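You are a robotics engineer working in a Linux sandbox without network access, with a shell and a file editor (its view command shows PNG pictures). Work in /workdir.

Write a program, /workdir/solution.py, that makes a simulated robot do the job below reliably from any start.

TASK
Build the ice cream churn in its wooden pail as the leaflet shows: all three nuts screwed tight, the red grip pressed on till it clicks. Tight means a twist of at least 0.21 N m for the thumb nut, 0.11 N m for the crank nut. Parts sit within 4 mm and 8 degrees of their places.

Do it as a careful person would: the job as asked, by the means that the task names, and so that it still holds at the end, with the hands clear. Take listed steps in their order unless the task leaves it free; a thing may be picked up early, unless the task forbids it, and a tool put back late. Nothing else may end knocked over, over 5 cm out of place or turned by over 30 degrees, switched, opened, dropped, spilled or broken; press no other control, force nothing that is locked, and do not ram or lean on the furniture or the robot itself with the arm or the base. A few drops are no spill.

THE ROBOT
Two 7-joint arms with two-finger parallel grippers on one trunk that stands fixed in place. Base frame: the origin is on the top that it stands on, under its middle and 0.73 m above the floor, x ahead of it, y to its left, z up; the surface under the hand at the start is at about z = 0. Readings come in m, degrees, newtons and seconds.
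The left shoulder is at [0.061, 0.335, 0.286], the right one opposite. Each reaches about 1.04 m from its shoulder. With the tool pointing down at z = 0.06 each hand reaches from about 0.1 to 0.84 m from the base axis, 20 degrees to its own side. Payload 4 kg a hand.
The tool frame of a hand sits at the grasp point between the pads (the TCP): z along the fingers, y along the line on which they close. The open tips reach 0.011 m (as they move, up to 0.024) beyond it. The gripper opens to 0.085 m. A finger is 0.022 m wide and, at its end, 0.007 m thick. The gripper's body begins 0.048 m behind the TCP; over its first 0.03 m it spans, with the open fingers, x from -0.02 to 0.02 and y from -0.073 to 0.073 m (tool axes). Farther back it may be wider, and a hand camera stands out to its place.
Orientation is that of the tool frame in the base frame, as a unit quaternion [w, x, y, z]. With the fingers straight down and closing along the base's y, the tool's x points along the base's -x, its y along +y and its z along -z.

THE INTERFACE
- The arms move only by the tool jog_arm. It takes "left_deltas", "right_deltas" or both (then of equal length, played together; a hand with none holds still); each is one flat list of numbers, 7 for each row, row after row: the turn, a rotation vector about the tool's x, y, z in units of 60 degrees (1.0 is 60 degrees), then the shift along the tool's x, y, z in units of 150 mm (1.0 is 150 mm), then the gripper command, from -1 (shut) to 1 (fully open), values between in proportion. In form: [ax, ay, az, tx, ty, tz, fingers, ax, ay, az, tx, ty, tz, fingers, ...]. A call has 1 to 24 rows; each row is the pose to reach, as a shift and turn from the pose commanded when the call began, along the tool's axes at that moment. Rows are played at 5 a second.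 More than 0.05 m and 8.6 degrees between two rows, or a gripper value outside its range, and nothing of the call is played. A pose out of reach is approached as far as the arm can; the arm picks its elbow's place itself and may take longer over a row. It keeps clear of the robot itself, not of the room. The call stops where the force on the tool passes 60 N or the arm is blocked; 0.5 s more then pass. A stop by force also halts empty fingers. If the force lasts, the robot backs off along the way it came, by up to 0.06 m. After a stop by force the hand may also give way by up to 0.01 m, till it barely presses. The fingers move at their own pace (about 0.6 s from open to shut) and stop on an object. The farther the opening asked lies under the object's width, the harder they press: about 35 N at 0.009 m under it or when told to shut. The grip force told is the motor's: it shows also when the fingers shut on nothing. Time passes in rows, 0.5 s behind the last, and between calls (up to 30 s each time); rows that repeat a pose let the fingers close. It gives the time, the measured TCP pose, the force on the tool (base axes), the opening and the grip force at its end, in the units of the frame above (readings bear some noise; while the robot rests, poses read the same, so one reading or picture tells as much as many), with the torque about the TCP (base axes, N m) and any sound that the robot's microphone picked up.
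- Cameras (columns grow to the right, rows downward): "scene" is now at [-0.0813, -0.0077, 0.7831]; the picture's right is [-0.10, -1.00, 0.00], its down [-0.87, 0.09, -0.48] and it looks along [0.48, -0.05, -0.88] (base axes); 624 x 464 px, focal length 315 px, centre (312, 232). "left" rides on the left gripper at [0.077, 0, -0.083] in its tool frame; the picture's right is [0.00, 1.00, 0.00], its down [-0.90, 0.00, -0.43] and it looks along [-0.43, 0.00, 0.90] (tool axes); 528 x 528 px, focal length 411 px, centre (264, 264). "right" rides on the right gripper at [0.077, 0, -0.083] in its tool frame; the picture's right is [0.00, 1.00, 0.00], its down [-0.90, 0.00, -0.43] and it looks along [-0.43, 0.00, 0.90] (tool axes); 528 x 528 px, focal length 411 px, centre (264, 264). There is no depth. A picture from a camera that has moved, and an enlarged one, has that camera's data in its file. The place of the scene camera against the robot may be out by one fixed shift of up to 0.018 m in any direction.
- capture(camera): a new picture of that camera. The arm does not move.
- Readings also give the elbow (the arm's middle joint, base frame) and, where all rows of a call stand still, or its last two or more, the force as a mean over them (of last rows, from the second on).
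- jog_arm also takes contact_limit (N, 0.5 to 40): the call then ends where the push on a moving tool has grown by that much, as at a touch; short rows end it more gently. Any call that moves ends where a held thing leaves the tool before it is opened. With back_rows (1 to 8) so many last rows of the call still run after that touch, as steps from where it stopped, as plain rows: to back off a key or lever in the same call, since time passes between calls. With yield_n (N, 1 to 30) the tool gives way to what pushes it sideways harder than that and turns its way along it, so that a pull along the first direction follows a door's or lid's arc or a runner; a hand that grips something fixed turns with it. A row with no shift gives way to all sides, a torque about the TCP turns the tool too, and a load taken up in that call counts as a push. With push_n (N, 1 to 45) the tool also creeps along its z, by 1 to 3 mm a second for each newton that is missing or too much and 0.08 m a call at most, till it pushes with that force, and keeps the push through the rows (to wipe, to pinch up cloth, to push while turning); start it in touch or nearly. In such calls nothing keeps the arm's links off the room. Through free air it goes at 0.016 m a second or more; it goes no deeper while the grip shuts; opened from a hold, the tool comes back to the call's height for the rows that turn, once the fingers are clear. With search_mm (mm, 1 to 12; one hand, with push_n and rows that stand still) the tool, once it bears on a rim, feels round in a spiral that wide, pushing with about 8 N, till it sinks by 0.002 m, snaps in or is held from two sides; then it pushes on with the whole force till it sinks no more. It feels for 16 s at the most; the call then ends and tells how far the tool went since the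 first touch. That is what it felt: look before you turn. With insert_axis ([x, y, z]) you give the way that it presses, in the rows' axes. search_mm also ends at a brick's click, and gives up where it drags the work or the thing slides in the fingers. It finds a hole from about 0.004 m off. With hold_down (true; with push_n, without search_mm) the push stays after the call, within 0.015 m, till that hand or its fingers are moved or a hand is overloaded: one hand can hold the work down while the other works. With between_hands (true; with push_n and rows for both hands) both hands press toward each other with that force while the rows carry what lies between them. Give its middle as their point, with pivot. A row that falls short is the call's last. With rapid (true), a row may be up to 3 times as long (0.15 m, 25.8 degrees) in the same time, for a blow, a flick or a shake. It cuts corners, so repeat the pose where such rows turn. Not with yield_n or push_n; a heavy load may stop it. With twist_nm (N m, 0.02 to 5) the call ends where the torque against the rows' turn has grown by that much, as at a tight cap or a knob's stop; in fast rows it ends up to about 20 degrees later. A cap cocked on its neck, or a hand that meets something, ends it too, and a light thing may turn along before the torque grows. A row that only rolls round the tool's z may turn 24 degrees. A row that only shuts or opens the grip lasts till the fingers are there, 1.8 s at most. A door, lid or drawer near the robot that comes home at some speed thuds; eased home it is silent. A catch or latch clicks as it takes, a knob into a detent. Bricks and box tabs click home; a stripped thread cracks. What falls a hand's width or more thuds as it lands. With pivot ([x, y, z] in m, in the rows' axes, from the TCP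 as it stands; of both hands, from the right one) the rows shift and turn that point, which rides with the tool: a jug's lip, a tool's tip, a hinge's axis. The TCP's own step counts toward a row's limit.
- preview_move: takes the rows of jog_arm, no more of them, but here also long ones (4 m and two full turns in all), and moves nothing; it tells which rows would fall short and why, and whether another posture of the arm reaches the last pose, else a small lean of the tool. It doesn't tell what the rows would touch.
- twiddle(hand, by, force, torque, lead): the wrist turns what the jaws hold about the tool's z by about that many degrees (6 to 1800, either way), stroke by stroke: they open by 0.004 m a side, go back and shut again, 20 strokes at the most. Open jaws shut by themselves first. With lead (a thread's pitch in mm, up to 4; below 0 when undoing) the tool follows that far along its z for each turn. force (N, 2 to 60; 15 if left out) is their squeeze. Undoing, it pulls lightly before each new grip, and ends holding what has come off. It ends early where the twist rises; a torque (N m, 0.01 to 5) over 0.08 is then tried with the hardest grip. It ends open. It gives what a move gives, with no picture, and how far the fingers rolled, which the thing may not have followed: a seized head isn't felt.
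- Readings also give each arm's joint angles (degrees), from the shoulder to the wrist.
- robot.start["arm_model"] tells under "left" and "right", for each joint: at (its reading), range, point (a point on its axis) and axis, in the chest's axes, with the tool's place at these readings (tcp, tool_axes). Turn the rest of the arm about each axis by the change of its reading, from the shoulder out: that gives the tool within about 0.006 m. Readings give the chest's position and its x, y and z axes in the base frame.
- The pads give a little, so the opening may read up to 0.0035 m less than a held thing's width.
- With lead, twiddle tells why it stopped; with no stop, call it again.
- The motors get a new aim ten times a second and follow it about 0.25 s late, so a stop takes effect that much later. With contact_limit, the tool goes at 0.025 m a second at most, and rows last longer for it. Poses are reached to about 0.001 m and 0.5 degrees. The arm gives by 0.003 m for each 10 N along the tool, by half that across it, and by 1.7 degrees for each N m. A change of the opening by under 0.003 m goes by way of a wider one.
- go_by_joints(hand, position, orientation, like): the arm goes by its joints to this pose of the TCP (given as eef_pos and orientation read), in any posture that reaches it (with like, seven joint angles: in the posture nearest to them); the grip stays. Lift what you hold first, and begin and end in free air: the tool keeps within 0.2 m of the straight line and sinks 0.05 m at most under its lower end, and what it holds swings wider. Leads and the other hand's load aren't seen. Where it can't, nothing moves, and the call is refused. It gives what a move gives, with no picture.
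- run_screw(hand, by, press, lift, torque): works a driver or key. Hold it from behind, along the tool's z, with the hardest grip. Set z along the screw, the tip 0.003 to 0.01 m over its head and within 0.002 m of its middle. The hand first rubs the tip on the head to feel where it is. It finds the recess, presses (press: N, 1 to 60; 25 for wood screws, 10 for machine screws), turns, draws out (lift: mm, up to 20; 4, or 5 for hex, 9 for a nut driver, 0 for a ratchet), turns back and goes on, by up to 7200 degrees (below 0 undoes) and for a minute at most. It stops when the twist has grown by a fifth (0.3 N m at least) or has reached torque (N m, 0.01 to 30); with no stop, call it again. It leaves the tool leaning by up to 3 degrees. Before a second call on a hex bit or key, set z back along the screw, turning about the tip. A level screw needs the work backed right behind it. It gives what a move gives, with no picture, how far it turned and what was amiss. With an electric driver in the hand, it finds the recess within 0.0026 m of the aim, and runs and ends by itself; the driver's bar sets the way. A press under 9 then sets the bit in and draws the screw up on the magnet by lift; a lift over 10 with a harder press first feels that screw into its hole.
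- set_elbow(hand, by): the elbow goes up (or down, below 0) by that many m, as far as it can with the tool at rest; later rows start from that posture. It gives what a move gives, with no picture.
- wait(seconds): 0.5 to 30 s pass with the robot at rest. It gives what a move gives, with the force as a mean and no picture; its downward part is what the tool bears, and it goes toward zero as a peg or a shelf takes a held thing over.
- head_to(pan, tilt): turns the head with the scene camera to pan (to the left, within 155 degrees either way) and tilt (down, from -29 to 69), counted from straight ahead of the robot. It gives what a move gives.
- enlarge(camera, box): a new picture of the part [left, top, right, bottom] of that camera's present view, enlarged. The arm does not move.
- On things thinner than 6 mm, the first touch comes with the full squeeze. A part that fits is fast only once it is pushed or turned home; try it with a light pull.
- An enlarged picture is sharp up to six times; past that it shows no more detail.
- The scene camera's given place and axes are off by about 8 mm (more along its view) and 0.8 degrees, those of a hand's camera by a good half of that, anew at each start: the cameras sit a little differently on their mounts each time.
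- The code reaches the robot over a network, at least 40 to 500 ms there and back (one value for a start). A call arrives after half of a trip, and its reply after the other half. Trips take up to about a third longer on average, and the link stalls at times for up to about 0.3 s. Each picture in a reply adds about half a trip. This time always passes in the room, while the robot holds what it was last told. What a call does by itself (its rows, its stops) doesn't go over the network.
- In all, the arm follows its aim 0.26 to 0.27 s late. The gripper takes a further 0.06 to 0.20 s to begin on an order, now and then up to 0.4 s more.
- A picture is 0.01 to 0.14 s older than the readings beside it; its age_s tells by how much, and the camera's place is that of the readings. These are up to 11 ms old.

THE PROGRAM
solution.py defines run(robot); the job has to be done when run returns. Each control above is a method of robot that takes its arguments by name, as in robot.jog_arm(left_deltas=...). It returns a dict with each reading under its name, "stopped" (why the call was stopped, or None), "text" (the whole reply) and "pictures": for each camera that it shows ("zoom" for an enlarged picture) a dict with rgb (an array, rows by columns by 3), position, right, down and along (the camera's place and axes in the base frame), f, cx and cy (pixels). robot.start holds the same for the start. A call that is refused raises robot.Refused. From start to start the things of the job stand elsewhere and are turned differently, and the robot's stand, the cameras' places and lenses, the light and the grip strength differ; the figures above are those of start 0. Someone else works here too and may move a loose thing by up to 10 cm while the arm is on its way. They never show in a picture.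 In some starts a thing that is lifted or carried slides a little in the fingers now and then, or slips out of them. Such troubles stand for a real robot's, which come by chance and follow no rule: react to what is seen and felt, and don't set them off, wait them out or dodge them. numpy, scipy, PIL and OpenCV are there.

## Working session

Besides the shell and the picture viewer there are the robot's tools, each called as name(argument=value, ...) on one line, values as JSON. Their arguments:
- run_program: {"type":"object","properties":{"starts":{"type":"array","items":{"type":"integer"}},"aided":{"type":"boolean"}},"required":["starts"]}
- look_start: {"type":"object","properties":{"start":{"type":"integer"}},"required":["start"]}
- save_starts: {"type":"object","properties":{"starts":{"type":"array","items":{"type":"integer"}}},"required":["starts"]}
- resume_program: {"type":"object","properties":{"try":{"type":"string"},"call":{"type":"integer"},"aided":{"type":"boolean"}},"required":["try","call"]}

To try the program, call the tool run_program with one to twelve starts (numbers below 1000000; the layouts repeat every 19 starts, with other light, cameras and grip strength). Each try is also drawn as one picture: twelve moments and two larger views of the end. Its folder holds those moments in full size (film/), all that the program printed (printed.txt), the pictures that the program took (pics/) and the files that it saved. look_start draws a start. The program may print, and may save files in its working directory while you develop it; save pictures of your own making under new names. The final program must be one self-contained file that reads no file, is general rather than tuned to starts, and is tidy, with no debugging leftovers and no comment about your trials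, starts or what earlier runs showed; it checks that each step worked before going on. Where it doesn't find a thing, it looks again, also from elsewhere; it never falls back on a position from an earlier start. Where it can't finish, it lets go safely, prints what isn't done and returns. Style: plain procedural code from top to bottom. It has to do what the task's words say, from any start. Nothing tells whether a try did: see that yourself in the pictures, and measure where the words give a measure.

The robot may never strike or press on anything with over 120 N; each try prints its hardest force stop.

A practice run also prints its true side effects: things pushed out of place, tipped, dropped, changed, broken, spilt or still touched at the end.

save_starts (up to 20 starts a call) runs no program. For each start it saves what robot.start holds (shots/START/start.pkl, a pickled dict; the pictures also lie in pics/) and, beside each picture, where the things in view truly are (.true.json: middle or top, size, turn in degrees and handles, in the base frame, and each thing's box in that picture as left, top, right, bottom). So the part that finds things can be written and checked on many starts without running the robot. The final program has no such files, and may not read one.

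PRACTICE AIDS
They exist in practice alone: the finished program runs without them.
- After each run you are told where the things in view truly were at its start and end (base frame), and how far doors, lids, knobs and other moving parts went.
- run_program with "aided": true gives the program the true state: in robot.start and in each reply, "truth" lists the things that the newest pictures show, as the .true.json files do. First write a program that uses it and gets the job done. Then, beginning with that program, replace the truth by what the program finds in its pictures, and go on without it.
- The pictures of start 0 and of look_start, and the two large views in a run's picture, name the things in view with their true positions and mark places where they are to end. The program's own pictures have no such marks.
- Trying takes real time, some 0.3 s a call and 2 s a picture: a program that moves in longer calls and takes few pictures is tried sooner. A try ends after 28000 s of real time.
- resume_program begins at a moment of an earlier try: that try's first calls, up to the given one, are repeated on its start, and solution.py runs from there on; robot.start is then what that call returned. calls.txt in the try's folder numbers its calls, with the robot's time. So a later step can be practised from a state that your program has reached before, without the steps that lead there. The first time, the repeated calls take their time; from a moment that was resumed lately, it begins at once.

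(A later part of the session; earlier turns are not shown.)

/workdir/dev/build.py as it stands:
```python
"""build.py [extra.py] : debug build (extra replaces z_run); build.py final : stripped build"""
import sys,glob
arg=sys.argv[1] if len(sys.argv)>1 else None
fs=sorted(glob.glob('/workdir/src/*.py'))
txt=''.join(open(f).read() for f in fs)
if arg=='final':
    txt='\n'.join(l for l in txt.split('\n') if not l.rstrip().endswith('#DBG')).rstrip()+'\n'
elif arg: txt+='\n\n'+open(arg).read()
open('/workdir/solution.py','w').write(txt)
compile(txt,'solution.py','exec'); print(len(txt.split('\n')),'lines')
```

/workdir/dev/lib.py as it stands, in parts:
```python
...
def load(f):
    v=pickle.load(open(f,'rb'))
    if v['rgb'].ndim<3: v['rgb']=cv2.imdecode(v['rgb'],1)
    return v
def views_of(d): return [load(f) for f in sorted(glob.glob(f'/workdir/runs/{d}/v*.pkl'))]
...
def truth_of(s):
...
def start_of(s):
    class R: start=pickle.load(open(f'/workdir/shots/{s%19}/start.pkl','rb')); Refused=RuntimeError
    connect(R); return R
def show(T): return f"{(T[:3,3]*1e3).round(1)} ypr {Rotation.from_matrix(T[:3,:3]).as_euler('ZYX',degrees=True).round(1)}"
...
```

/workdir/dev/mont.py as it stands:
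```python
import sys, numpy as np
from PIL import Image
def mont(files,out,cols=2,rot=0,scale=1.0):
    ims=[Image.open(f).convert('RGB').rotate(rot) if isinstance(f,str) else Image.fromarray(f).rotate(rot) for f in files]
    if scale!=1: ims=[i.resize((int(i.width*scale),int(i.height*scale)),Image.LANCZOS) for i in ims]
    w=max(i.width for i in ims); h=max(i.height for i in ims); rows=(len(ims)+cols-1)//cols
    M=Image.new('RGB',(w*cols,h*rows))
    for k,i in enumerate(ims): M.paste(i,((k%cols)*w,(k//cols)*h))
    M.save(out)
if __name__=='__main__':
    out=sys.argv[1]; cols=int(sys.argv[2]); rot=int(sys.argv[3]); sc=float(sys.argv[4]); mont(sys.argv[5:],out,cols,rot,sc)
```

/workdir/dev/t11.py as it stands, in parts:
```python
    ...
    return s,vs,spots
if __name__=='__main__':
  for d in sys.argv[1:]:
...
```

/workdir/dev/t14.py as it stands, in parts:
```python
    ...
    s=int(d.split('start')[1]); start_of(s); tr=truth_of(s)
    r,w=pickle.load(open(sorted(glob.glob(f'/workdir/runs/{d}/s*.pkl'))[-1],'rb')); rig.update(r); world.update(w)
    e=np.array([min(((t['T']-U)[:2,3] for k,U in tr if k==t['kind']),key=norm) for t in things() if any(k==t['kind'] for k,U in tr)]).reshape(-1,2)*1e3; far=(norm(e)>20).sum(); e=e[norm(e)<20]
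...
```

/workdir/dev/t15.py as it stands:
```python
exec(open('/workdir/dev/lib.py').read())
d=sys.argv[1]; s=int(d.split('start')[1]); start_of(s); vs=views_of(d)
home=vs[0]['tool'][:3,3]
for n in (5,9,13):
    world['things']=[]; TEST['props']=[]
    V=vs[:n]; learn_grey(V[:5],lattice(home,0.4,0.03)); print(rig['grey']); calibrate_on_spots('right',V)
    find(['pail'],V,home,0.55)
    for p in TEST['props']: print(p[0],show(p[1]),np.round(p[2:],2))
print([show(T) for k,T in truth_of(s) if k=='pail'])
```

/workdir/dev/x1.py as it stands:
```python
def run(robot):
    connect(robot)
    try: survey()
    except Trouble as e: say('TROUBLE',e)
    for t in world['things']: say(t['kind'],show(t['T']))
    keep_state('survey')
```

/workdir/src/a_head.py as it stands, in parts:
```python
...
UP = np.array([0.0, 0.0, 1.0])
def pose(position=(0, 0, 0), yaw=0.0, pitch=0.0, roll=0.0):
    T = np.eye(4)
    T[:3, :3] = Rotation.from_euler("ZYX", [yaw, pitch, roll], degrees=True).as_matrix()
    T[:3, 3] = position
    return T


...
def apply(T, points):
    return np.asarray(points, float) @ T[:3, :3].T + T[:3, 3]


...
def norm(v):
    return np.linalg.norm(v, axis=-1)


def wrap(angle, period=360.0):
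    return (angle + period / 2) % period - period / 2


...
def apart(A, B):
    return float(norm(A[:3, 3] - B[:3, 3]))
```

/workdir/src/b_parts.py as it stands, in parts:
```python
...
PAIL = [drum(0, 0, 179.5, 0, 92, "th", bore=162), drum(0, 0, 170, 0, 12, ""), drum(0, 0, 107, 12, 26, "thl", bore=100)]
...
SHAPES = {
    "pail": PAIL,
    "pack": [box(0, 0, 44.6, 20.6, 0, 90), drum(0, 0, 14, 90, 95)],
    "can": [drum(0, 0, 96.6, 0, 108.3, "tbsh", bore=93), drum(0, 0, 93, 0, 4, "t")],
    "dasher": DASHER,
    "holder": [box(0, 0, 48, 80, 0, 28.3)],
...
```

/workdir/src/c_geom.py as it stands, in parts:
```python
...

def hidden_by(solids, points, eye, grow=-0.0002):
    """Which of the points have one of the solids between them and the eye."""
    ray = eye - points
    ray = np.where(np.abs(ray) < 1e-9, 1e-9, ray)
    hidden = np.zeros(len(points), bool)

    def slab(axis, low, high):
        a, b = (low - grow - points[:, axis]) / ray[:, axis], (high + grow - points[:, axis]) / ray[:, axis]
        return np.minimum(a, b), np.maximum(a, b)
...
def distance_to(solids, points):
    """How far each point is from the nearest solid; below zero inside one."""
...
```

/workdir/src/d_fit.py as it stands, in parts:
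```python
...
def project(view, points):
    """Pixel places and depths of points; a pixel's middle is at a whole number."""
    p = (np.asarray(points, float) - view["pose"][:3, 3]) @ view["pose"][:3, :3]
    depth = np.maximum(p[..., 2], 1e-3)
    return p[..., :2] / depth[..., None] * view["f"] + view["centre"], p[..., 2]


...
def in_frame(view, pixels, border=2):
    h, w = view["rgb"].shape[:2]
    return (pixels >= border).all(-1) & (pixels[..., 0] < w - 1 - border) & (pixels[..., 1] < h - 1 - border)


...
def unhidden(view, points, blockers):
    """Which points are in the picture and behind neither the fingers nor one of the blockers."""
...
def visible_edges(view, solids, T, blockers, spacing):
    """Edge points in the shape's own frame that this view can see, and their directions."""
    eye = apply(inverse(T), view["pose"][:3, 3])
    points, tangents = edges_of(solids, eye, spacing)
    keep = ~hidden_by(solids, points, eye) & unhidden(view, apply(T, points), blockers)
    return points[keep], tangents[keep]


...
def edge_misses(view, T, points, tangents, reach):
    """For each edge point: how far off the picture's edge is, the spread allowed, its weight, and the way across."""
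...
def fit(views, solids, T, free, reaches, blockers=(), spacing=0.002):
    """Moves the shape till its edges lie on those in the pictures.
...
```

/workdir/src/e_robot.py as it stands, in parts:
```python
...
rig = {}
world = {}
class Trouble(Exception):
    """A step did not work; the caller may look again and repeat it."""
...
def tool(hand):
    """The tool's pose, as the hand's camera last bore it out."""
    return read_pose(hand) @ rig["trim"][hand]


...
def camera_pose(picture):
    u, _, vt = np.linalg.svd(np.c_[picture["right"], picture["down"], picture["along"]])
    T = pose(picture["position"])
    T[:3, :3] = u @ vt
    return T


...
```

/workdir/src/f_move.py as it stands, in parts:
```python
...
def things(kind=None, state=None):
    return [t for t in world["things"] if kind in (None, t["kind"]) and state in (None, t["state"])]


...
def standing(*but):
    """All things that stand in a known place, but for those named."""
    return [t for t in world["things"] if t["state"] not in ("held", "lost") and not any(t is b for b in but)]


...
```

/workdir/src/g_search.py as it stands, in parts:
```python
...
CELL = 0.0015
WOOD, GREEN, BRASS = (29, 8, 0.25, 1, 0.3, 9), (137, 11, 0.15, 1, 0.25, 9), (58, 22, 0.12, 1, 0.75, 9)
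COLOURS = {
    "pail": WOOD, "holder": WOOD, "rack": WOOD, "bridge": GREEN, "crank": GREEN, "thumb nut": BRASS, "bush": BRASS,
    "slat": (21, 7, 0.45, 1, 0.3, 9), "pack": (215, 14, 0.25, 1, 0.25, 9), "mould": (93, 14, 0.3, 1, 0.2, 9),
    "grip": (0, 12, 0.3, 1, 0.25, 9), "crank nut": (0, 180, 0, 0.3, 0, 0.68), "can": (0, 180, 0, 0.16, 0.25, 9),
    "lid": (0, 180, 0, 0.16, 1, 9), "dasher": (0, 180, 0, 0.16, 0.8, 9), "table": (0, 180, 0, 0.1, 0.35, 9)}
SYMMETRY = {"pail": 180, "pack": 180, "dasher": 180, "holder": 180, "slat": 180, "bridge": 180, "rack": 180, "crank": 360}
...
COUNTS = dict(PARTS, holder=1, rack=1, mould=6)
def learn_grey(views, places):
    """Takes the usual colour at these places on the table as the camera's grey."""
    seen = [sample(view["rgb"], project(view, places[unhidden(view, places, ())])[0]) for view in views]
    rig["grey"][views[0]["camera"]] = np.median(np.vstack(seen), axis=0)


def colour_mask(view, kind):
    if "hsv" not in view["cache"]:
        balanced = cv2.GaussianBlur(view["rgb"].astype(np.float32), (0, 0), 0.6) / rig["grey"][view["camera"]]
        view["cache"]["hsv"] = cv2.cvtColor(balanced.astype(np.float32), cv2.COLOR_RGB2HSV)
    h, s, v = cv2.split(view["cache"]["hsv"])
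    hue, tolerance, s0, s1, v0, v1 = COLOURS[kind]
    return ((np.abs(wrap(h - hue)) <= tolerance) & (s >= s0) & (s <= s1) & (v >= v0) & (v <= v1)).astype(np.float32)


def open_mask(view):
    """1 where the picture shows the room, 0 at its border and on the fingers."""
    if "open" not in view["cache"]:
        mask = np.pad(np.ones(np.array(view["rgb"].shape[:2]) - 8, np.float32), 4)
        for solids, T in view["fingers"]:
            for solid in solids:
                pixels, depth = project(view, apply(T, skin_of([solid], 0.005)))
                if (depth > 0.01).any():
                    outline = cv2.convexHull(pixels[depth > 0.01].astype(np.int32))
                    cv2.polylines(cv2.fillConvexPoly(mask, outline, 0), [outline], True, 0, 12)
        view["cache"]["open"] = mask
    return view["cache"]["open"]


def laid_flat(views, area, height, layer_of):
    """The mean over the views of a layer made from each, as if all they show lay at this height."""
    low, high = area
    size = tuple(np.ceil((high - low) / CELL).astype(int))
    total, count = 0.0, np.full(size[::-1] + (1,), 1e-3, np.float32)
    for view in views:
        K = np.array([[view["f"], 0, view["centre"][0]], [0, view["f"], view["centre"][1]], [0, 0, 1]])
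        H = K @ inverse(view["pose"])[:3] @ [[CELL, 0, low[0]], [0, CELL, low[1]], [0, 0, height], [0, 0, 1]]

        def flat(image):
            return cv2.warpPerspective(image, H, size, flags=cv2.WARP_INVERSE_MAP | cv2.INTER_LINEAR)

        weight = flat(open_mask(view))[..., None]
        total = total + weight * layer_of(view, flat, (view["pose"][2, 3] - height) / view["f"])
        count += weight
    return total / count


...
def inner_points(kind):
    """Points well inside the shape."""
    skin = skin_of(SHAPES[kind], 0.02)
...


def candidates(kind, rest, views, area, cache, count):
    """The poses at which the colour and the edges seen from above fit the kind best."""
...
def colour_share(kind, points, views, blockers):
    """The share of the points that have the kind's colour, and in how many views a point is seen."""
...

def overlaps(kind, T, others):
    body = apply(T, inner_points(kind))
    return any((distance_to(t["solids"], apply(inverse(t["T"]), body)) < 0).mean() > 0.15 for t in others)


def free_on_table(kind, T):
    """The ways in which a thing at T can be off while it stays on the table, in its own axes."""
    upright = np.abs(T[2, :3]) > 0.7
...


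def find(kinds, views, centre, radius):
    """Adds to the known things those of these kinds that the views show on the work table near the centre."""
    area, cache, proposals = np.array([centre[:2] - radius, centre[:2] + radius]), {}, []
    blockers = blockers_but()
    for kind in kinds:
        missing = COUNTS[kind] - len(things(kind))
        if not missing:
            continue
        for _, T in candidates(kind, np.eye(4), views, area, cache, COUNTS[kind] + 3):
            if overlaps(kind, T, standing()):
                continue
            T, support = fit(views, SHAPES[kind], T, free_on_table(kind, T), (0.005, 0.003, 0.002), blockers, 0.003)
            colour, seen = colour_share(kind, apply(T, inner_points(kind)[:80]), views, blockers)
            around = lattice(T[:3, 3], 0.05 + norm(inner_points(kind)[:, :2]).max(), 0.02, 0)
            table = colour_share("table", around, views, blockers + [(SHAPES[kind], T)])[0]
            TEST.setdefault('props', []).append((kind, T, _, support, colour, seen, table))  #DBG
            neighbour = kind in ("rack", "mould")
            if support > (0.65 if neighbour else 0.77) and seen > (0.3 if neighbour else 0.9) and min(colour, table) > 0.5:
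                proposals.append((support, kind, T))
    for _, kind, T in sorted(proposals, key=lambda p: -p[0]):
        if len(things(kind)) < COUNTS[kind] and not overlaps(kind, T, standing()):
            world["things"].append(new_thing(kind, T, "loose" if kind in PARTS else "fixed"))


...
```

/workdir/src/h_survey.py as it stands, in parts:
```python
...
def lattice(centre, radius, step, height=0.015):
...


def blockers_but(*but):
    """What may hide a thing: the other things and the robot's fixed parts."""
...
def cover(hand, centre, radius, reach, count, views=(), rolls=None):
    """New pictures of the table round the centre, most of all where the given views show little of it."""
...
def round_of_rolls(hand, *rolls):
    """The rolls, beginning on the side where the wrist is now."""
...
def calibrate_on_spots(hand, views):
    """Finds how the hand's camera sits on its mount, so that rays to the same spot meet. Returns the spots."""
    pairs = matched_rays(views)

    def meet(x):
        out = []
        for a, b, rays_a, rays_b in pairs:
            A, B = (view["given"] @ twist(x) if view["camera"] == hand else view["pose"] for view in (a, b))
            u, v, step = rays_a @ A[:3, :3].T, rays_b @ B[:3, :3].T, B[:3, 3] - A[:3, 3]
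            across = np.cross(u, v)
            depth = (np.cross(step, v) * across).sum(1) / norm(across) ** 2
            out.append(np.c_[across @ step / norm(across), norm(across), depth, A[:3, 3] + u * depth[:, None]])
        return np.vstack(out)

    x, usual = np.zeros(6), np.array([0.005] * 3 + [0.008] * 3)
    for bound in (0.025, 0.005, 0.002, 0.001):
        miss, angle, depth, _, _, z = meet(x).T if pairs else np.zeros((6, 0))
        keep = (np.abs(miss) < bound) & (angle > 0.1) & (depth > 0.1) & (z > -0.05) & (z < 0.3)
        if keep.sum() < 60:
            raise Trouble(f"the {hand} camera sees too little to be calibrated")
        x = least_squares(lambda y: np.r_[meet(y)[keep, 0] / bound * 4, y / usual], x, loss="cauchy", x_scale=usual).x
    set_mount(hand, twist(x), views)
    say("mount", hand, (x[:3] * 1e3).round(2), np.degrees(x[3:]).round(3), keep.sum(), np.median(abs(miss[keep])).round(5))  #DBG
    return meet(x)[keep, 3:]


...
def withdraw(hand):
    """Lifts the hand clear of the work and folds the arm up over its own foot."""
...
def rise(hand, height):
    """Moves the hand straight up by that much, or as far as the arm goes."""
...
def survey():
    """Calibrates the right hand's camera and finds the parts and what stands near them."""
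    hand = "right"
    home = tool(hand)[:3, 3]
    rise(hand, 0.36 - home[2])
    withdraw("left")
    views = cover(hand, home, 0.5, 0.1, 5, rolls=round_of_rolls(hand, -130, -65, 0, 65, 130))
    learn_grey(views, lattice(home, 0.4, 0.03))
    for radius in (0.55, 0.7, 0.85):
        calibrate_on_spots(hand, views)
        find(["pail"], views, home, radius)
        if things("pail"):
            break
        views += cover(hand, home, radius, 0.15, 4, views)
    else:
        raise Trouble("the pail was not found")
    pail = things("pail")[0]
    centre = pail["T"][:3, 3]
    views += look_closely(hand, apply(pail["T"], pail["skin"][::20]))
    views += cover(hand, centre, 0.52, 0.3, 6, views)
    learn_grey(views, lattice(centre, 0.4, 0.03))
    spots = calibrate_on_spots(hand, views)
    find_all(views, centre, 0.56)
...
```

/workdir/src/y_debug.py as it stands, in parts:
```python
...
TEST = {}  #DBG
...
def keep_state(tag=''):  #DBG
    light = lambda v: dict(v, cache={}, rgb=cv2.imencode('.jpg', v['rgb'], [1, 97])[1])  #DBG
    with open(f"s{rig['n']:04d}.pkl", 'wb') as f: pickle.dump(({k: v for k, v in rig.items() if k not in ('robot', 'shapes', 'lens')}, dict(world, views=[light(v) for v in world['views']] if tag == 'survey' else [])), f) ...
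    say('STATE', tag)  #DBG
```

```bash
cd /workdir; cat > dev/t16.py <<'EOF'
exec(open('/workdir/dev/lib.py').read())
def restore(d,i=-1):
    s=int(d.split('start')[1]); start_of(s)
    r,w=pickle.load(open(sorted(glob.glob(f'/workdir/runs/{d}/s*.pkl'))[i],'rb')); rig.update(r); world.update(w)
    for v in world['views']: v['rgb']=cv2.imdecode(v['rgb'],1)
    return s
if __name__=='__main__':
  d=sys.argv[1]; kind=sys.argv[2]; s=restore(d); TEST['props']=[]
  vs=world['views']; c=things('pail')[0]['T'][:3,3]
  print([show(t['T']) for t in things(kind)])
  find([kind],vs,c,0.64)
  for p in TEST['props']: print(p[0],show(p[1]),np.round(p[2:],2))
  ims=[]
  for k,T in truth_of(s):
    if k==kind and all(apart(T,t['T'])>0.01 for t in things(kind)):
        print('truth',show(T))
        for v in vs:
            p=T[:3,3]+0.01*UP
            if in_frame(v,project(v,p[None])[0])[0] and project(v,p)[1]>0:
                u=project(v,p)[0].astype(int); im=cv2.copyMakeBorder(v['rgb'],60,60,60,60,0)[u[1]:u[1]+120,u[0]:u[0]+120].copy()
                cv2.putText(im,f"{v['n']} {int(unhidden(v,p[None],blockers_but())[0])}",(2,12),0,0.45,(255,255,0),1); ims.append(im)
        break
  mont(ims,sys.argv[3],10,0,1.2)
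EOF
python3 dev/t16.py 026_start18 bush view/a.png; python3 dev/t16.py 026_start7 "thumb nut" view/b.png
```

```text
[]
bush [  591.6 -1023.9     0. ] ypr [0. 0. 0.] [0.06 0.37 0.55 2.38 0.22]
truth [ 197. -138.    0.] ypr [-97.   0.   0.]
['[ 13.4 -98.5   0. ] ypr [0. 0. 0.]']
thumb nut [ 491.1 -920.3    0. ] ypr [0. 0. 0.] [0.09 0.41 0.83 1.27 0.3 ]
thumb nut [ 501. -950.    0.] ypr [0. 0. 0.] [0.07 0.26 0.91 1.3  0.15]
truth [ -13. -189.    0.] ypr [106.   0.   0.]
```

View /workdir/view/a.png

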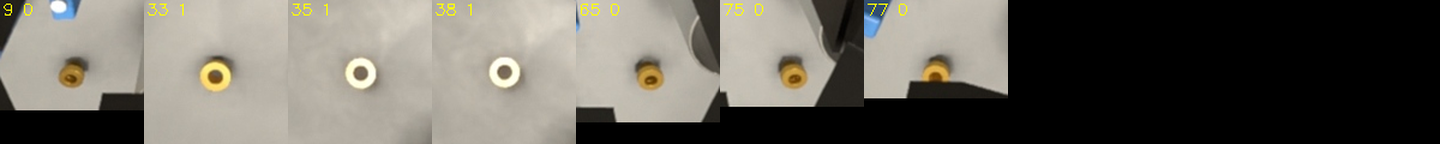

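View /workdir/view/b.png

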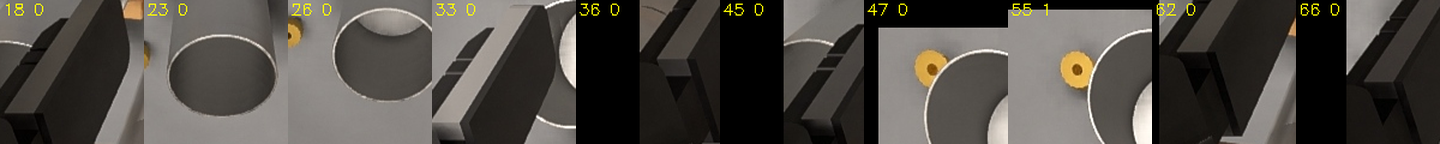

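```bash
cd /workdir; cat > dev/t17.py <<'EOF'
exec(open('/workdir/dev/lib.py').read())
for s in range(19):
    R=start_of(s); C=camera_pose(R.start['pictures']['scene']); p=C[:3,3]-C[:3,2]*C[2,3]/C[2,2]
    tr=truth_of(s); P=np.array([T[:2,3] for k,T in tr]); c=[T for k,T in tr if k=='pail'][0][:2,3]
    print(s,'aim',p[:2].round(2),'pail',c.round(2),'home',tool('right')[:3,3].round(2),'left',tool('left')[:3,3].round(2),'mean',P.mean(0).round(2),'far aim',norm(P-p[:2]).max().round(2),'far pail',norm(P-c).max().round(2))
EOF
python3 dev/t17.py
```

```text
0 aim [ 0.35 -0.05] pail [ 0.3  -0.16] home [ 0.38 -0.26  0.35] left [0.45 0.1  0.29] mean [ 0.38 -0.08] far aim 0.49 far pail 0.43
1 aim [ 0.37 -0.1 ] pail [ 0.34 -0.1 ] home [ 0.43 -0.17  0.28] left [0.43 0.17 0.3 ] mean [ 0.37 -0.06] far aim 0.38 far pail 0.39
2 aim [ 0.19 -0.24] pail [ 0.27 -0.3 ] home [ 0.45 -0.53  0.32] left [ 0.46 -0.04  0.37] mean [ 0.39 -0.19] far aim 0.52 far pail 0.5
3 aim [ 0.5  -0.13] pail [ 0.35 -0.11] home [ 0.47 -0.27  0.34] left [0.43 0.17 0.33] mean [ 0.38 -0.02] far aim 0.48 far pail 0.4
4 aim [ 0.2  -0.07] pail [ 0.19 -0.06] home [ 0.42 -0.19  0.36] left [0.36 0.1  0.35] mean [0.33 0.05] far aim 0.47 far pail 0.47
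5 aim [ 0.28 -0.26] pail [ 0.28 -0.3 ] home [ 0.46 -0.53  0.36] left [ 0.46 -0.04  0.38] mean [ 0.35 -0.24] far aim 0.39 far pail 0.4
6 aim [ 0.29 -0.25] pail [ 0.33 -0.3 ] home [ 0.46 -0.49  0.31] left [ 0.46 -0.    0.38] mean [ 0.39 -0.23] far aim 0.4 far pail 0.39
7 aim [ 0.13 -0.36] pail [ 0.23 -0.4 ] home [ 0.38 -0.5   0.32] left [ 0.45 -0.09  0.3 ] mean [ 0.25 -0.32] far aim 0.37 far pail 0.37
8 aim [ 0.31 -0.48] pail [ 0.34 -0.41] home [ 0.44 -0.58  0.28] left [ 0.46 -0.    0.38] mean [ 0.35 -0.31] far aim 0.48 far pail 0.41
9 aim [ 0.34 -0.28] pail [ 0.33 -0.21] home [ 0.54 -0.49  0.28] left [0.54 0.04 0.33] mean [ 0.4  -0.16] far aim 0.44 far pail 0.39
10 aim [0.32 0.01] pail [ 0.27 -0.06] home [ 0.44 -0.14  0.31] left [0.4  0.23 0.3 ] mean [ 0.33 -0.01] far aim 0.35 far pail 0.37
11 aim [ 0.54 -0.51] pail [ 0.59 -0.4 ] home [ 0.42 -0.55  0.31] left [ 0.54 -0.03  0.31] mean [ 0.59 -0.36] far aim 0.51 far pail 0.42
12 aim [ 0.39 -0.15] pail [ 0.33 -0.2 ] home [ 0.38 -0.26  0.37] left [0.54 0.01 0.28] mean [ 0.4  -0.14] far aim 0.39 far pail 0.36
13 aim [ 0.53 -0.26] pail [ 0.59 -0.4 ] home [ 0.45 -0.49  0.35] left [ 0.45 -0.07  0.38] mean [ 0.55 -0.35] far aim 0.51 far pail 0.41
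14 aim [ 0.3  -0.07] pail [0.33 0.  ] home [ 0.38 -0.02  0.28] left [0.49 0.46 0.32] mean [0.36 0.07] far aim 0.46 far pail 0.43
15 aim [ 0.22 -0.24] pail [ 0.27 -0.26] home [ 0.43 -0.54  0.36] left [ 0.37 -0.07  0.34] mean [ 0.35 -0.2 ] far aim 0.43 far pail 0.41
16 aim [ 0.31 -0.18] pail [ 0.34 -0.1 ] home [ 0.43 -0.16  0.33] left [0.36 0.11 0.37] mean [ 0.36 -0.04] far aim 0.42 far pail 0.36
17 aim [ 0.35 -0.07] pail [ 0.23 -0.12] home [ 0.48 -0.26  0.31] left [0.45 0.11 0.27] mean [ 0.38 -0.04] far aim 0.4 far pail 0.45
18 aim [ 0.28 -0.32] pail [ 0.22 -0.47] home [ 0.48 -0.58  0.28] left [ 0.46 -0.04  0.38] mean [ 0.35 -0.42] far aim 0.56 far pail 0.48
```

```bash
cd /workdir; python3 - <<'EOF'
import re
p='src/g_search.py'; s=open(p).read()
s=s.replace('''(58, 22, 0.12, 1, 0.75, 9)''','''(58, 22, 0.12, 1, 0.55, 9)''')
s=s.replace('''    return ((np.abs(wrap(h - hue)) <= tolerance) & (s >= s0) & (s <= s1) & (v >= v0) & (v <= v1)).astype(np.float32)
''','''    mask = (np.abs(wrap(h - hue)) <= tolerance) & (s >= s0) & (s <= s1) & (v >= v0) & (v <= v1)
    if COLOURS[kind] is BRASS:
        mask |= (view["rgb"][..., :2] > 240).all(-1) & (v > 1.15)
    return mask.astype(np.float32)
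''')
a=s.index('def open_mask'); b=s.index('def laid_flat')
s=s[:a]+'''def open_mask(view, others=()):
    """1 where the picture shows the room; 0 at its border, on the fingers and on these things."""
    mask = np.pad(np.ones(np.array(view["rgb"].shape[:2]) - 8, np.float32), 4)
    for solids, T, margin in [(*finger, 12) for finger in view["fingers"]] + [(t["solids"], t["T"], 2) for t in others]:
        for solid in solids:
            pixels, depth = project(view, apply(T, corners_of(solid)))
            if (depth > 0.01).any():
                outline = cv2.convexHull(np.clip(pixels[depth > 0.01], -2e4, 2e4).astype(np.int32))
                cv2.polylines(cv2.fillConvexPoly(mask, outline, 0), [outline], True, 0, margin)
    return mask


'''+s[b:]
s=s.replace('''        weight = flat(open_mask(view))[..., None]''','''        weight = flat(view["open"])[..., None]''')
s=s.replace('''    blockers = blockers_but()
    for kind in kinds:
''','''    blockers = blockers_but()
    for view in views:
        view["open"] = open_mask(view, [t for t in standing() if t["kind"] != "wall"])
    for kind in kinds:
''')
s=s.replace('''            T, support = fit(views, SHAPES[kind], T, free_on_table(kind, T), (0.005''','''            if kind == "pail":
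                T = best_turn(views, SHAPES[kind][3:], T, np.arange(0, 180, 2), blockers + [(SHAPES[kind][:1], T)])
            T, support = fit(views, SHAPES[kind], T, free_on_table(kind, T), (0.005''')
s=s.replace('''        missing = COUNTS[kind] - len(things(kind))
        if not missing:
            continue
''','''        if len(things(kind)) == COUNTS[kind]:
            continue
''')
open(p,'w').write(s)

p='src/c_geom.py'; s=open(p).read()
s=s.replace('''def hidden_by(''','''def corners_of(s):
    """Points whose hull is the solid."""
    if s["kind"] == "box":
        return np.array([(s["x"] + i * s["a"], s["y"] + j * s["b"], z)
                         for i in (-1, 1) for j in (-1, 1) for z in (s["z0"], s["z1"])])
    return np.array([(s["x"] + r * np.cos(a), s["y"] + r * np.sin(a), z)
                     for a in np.arange(20) * np.pi / 10 for r, z in ((s["r"], s["z0"]), (s["top"], s["z1"]))])


def hidden_by(''')
open(p,'w').write(s)

p='src/d_fit.py'; s=open(p).read()
s=s.rstrip()+'''


def best_turn(views, solids, T, yaws, blockers, reach=0.003):
    """T turned about its own z by that one of the yaws at which the pictures have most of the shape's edges."""
    scores = []
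    for yaw in yaws:
        turned, hits = T @ pose(yaw=yaw), [np.zeros(20)]
        for view in views:
            points, tangents = visible_edges(view, solids, turned, blockers, 0.005)
            if len(points):
                miss, scale, weight = edge_misses(view, turned, points, tangents, reach)[0].T
                hits.append(weight * np.exp(-(miss / scale) ** 2 / 2))
        scores.append(np.concatenate(hits).mean())
    TEST['turns'] = np.c_[yaws, scores]  #DBG
    return T @ pose(yaw=yaws[np.argmax(scores)])


'''
open(p,'w').write(s)

p='src/h_survey.py'; s=open(p).read()
s=s.replace('''        if keep.sum() < 60:
            raise Trouble(f"the {hand} camera sees too little to be calibrated")
''','''        if keep.sum() < 20:
            return np.zeros((0, 3))
''')
s=s.replace('''    home = tool(hand)[:3, 3]
    rise(hand, 0.36 - home[2])
    withdraw("left")
    views = cover(hand, home, 0.5, 0.1, 5, rolls=round_of_rolls(hand, -130, -65, 0, 65, 130))
    learn_grey(views, lattice(home, 0.4, 0.03))
    for radius in (0.55, 0.7, 0.85):
        calibrate_on_spots(hand, views)
        find(["pail"], views, home, radius)
        if things("pail"):
            break
        views += cover(hand, home, radius, 0.15, 4, views)
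''','''    head = camera_pose(rig["robot"].start["pictures"]["scene"])
    centre = (head[:3, 3] - head[:3, 2] * head[2, 3] / head[2, 2] + tool(hand)[:3, 3]) / 2
    rise(hand, 0.36 - tool(hand)[2, 3])
    withdraw("left")
    views = cover(hand, centre, 0.36, 0.13, 5, rolls=round_of_rolls(hand, -130, -65, 0, 65, 130))
    learn_grey(views, lattice(centre, 0.3, 0.03))
    for radius in (0.45, 0.6, 0.8):
        calibrate_on_spots(hand, views)
        find(["pail"], views, centre, radius)
        if things("pail"):
            break
        views += cover(hand, centre, radius, 0.13, 4, views)
''')
open(p,'w').write(s)
EOF
sed -i 's/def light/def light/' src/y_debug.py; sed -i 's/light = lambda v: dict(v, cache={}/light = lambda v: dict(v, open=None, cache={}/' src/y_debug.py
sed -i 's/for n in (5,9,13):/for n in (5,):/' dev/t15.py; echo "print(TEST['turns'][np.argsort(-TEST['turns'][:,1])[:12]].T)" >> dev/t15.py
time python3 dev/t15.py 026_start17; python3 dev/t16.py 026_start18 bush view/a.png; python3 dev/t16.py 026_start7 "thumb nut" view/b.png
```

```text
{'right': array([144., 146., 146.])}
mount right [-3.37 -0.9  -1.32] [-0.28   0.183  0.303] 826 0.00025
pail [ 226.9 -123.8    0. ] ypr [-179.9    0.     0. ] [0.43 0.97 0.91 2.06 0.84]
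pail [ 241.8 -116.3    0. ] ypr [171.6   0.    0. ] [0.17 0.52 0.78 2.3  0.85]
pail [ 240. -139.    0.] ypr [-176.5    0.     0. ] [0.14 0.52 0.71 2.33 0.76]
pail [ 207.5 -133.5    0. ] ypr [-17.   0.   0.] [0.12 0.53 0.68 1.85 0.69]
['[ 229. -123.    0.] ypr [180.   0.   0.]']
[[176.       2.      16.      20.      14.       4.      24.       0.      18.     178.       8.      26.    ]
 [  0.4417   0.4176   0.411    0.4096   0.4009   0.3989   0.3964   0.3936   0.3852   0.3819   0.3809   0.3749]]
[]
bush [ 197.3 -137.8    0. ] ypr [0. 0. 0.] [0.74 0.95 0.99 3.02 0.97]
bush [  403.1 -1014.7     0. ] ypr [0. 0. 0.] [0.09 0.28 0.59 3.52 0.55]
['[ 13.4 -98.5   0. ] ypr [0. 0. 0.]']
thumb nut [ -13.3 -188.7    0. ] ypr [0. 0. 0.] [0.55 0.99 1.   1.5  0.94]
thumb nut [ 491.1 -920.3    0. ] ypr [0. 0. 0.] [0.1  0.41 0.88 1.27 0.3 ]
real	0m5.231s
user	0m5.432s
sys	0m0.288s
Traceback (most recent call last):
  File "/workdir/dev/t16.py", line 23, in <module>
    mont(ims,sys.argv[3],10,0,1.2)
    ~~~~^^^^^^^^^^^^^^^^^^^^^^^^^^
  File "/workdir/dev/mont.py", line 6, in mont
    w=max(i.width for i in ims); h=max(i.height for i in ims); rows=(len(ims)+cols-1)//cols
ValueError: max() iterable argument is empty
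Traceback (most recent call last):
  File "/workdir/dev/t16.py", line 23, in <module>
    mont(ims,sys.argv[3],10,0,1.2)
    ~~~~^^^^^^^^^^^^^^^^^^^^^^^^^^
  File "/workdir/dev/mont.py", line 6, in mont
    w=max(i.width for i in ims); h=max(i.height for i in ims); rows=(len(ims)+cols-1)//cols
ValueError: max() iterable argument is empty
```

```bash
cd /workdir; python3 - <<'EOF'
p='src/d_fit.py'; s=open(p).read()
s=s[:s.index('def best_turn')]
open(p,'w').write(s)
p='src/g_search.py'; s=open(p).read()
s=s.replace('''def overlaps(''','''def best_turn(kind, solids, views, T, blockers):
    """T turned about its own z to where the pictures have the colour and the edges of these solids of the kind."""
    yaws, scores = np.arange(0, SYMMETRY[kind], 3), []
    inner = inner_points(kind)[distance_to(solids, inner_points(kind)) < 0]
    for yaw in yaws:
        turned, hits = T @ pose(yaw=yaw), [np.zeros(20)]
        for view in views:
            points, tangents = visible_edges(view, solids, turned, blockers, 0.005)
            if len(points):
                miss, scale, weight = edge_misses(view, turned, points, tangents, 0.004)[0].T
                hits.append(weight * np.exp(-(miss / scale) ** 2 / 2))
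        scores.append(np.concatenate(hits).mean() * (0.1 + colour_share(kind, apply(turned, inner), views, blockers)[0]))
    TEST['turns'] = np.c_[yaws, scores]  #DBG
    return T @ pose(yaw=yaws[np.argmax(scores)])


def overlaps(''')
s=s.replace('''                T = best_turn(views, SHAPES[kind][3:], T, np.arange(0, 180, 2), blockers + [(SHAPES[kind][:1], T)])
''','''                T = fit(views, PAIL[:3], T, (0.02, 0.02, 0, 0, 0, 0), (0.005, 0.003), blockers, 0.005)[0]
                T = best_turn(kind, PAIL[3:], views, T, blockers + [(PAIL[:1], T)])
''')
s=s.replace('''    for _, T in candidates(kind, np.eye(4), views, area, cache, COUNTS[kind] + 3):''','''    for _, T in candidates(kind, np.eye(4), views, area, cache, COUNTS[kind] + 2):''')
open(p,'w').write(s)
EOF
cat > dev/t15.py <<'EOF'
exec(open('/workdir/dev/lib.py').read())
def say(*a): pass
for d in sys.argv[1:]:
    s=int(d.split('start')[1]); start_of(s); vs=views_of(d)
    home=vs[0]['tool'][:3,3]; TEST['props']=[]; t0=time.time()
    V=vs[:5]; learn_grey(V[:5],lattice(home,0.4,0.03)); calibrate_on_spots('right',V)
    bt=best_turn; log=[]
    def best_turn(*a):
        r=bt(*a); log.append(TEST['turns']); return r
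    find(['pail'],V,home,0.55); best_turn=bt
    p=TEST['props'][0]; t=log[0]; k=t[:,1].argmax(); rival=t[np.abs(wrap(t[:,0]-t[k,0],180))>10,1].max()
    print(d,show(p[1]),np.round(p[2:],2),'turn',t[k,1].round(2),rival.round(2),[show(T) for k,T in truth_of(s) if k=='pail'][0],round(time.time()-t0,1))
EOF
python3 dev/t15.py $(cd runs; ls -d 026_*)
```

```text
026_start0 [ 299.7 -159.     0. ] ypr [93.1  0.   0. ] [0.62 0.99 0.86 4.15 0.82] turn 0.9 0.33 [ 301. -158.    0.] ypr [-87.   0.   0.] 6.3
026_start1 [ 335.2 -100.4    0. ] ypr [89.8  0.   0. ] [0.63 0.99 0.84 4.15 0.83] turn 0.94 0.27 [ 336. -101.    0.] ypr [-90.   0.   0.] 6.2
026_start11 [ 590.4 -399.     0. ] ypr [134.1   0.    0. ] [0.59 0.93 0.91 3.02 0.96] turn 0.82 0.4 [ 591. -399.    0.] ypr [-46.   0.   0.] 8.9
026_start12 [ 329.4 -199.4    0. ] ypr [90.  0.  0.] [0.59 0.98 0.83 4.86 0.77] turn 0.89 0.29 [ 330. -200.    0.] ypr [-90.   0.   0.] 6.7
026_start17 [ 226.9 -123.8    0. ] ypr [-179.9    0.     0. ] [0.43 0.97 0.91 2.08 0.84] turn 0.7 0.4 [ 229. -123.    0.] ypr [180.   0.   0.] 4.9
026_start18 [ 219.4 -474.9    0. ] ypr [177.9   0.    0. ] [0.34 0.97 0.85 2.04 0.9 ] turn 0.69 0.38 [ 219. -474.    0.] ypr [178.   0.   0.] 5.6
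026_start2 [ 268.9 -297.3    0. ] ypr [-169.6    0.     0. ] [0.29 0.96 0.9  1.56 0.97] turn 0.83 0.51 [ 268. -297.    0.] ypr [-170.    0.    0.] 4.9
026_start3 [ 344.3 -108.6    0. ] ypr [92.1  0.   0. ] [0.54 0.97 0.87 3.46 0.91] turn 0.91 0.39 [ 346. -109.    0.] ypr [-88.   0.   0.] 6.1
026_start4 [189.6 -54.1   0. ] ypr [-172.1    0.     0. ] [0.5  0.99 0.85 2.2  0.87] turn 0.61 0.32 [189. -55.   0.] ypr [8. 0. 0.] 5.6
026_start5 [ 280.5 -299.7    0. ] ypr [89.7  0.   0. ] [0.23 0.96 0.92 1.94 0.78] turn 0.89 0.42 [ 280. -300.    0.] ypr [-90.   0.   0.] 5.0
026_start7 [ 229.5 -400.     0. ] ypr [90.  0.  0.] [0.53 0.97 0.84 3.78 0.84] turn 0.95 0.47 [ 230. -400.    0.] ypr [-90.   0.   0.] 6.0
026_start8 [ 341.8 -410.7    0. ] ypr [89.  0.  0.] [0.55 0.96 0.87 3.04 0.8 ] turn 0.75 0.38 [ 341. -410.    0.] ypr [-91.   0.   0.] 6.4
```

```bash
cd /workdir; python3 dev/build.py dev/x1.py
```

```text
1263 lines
```

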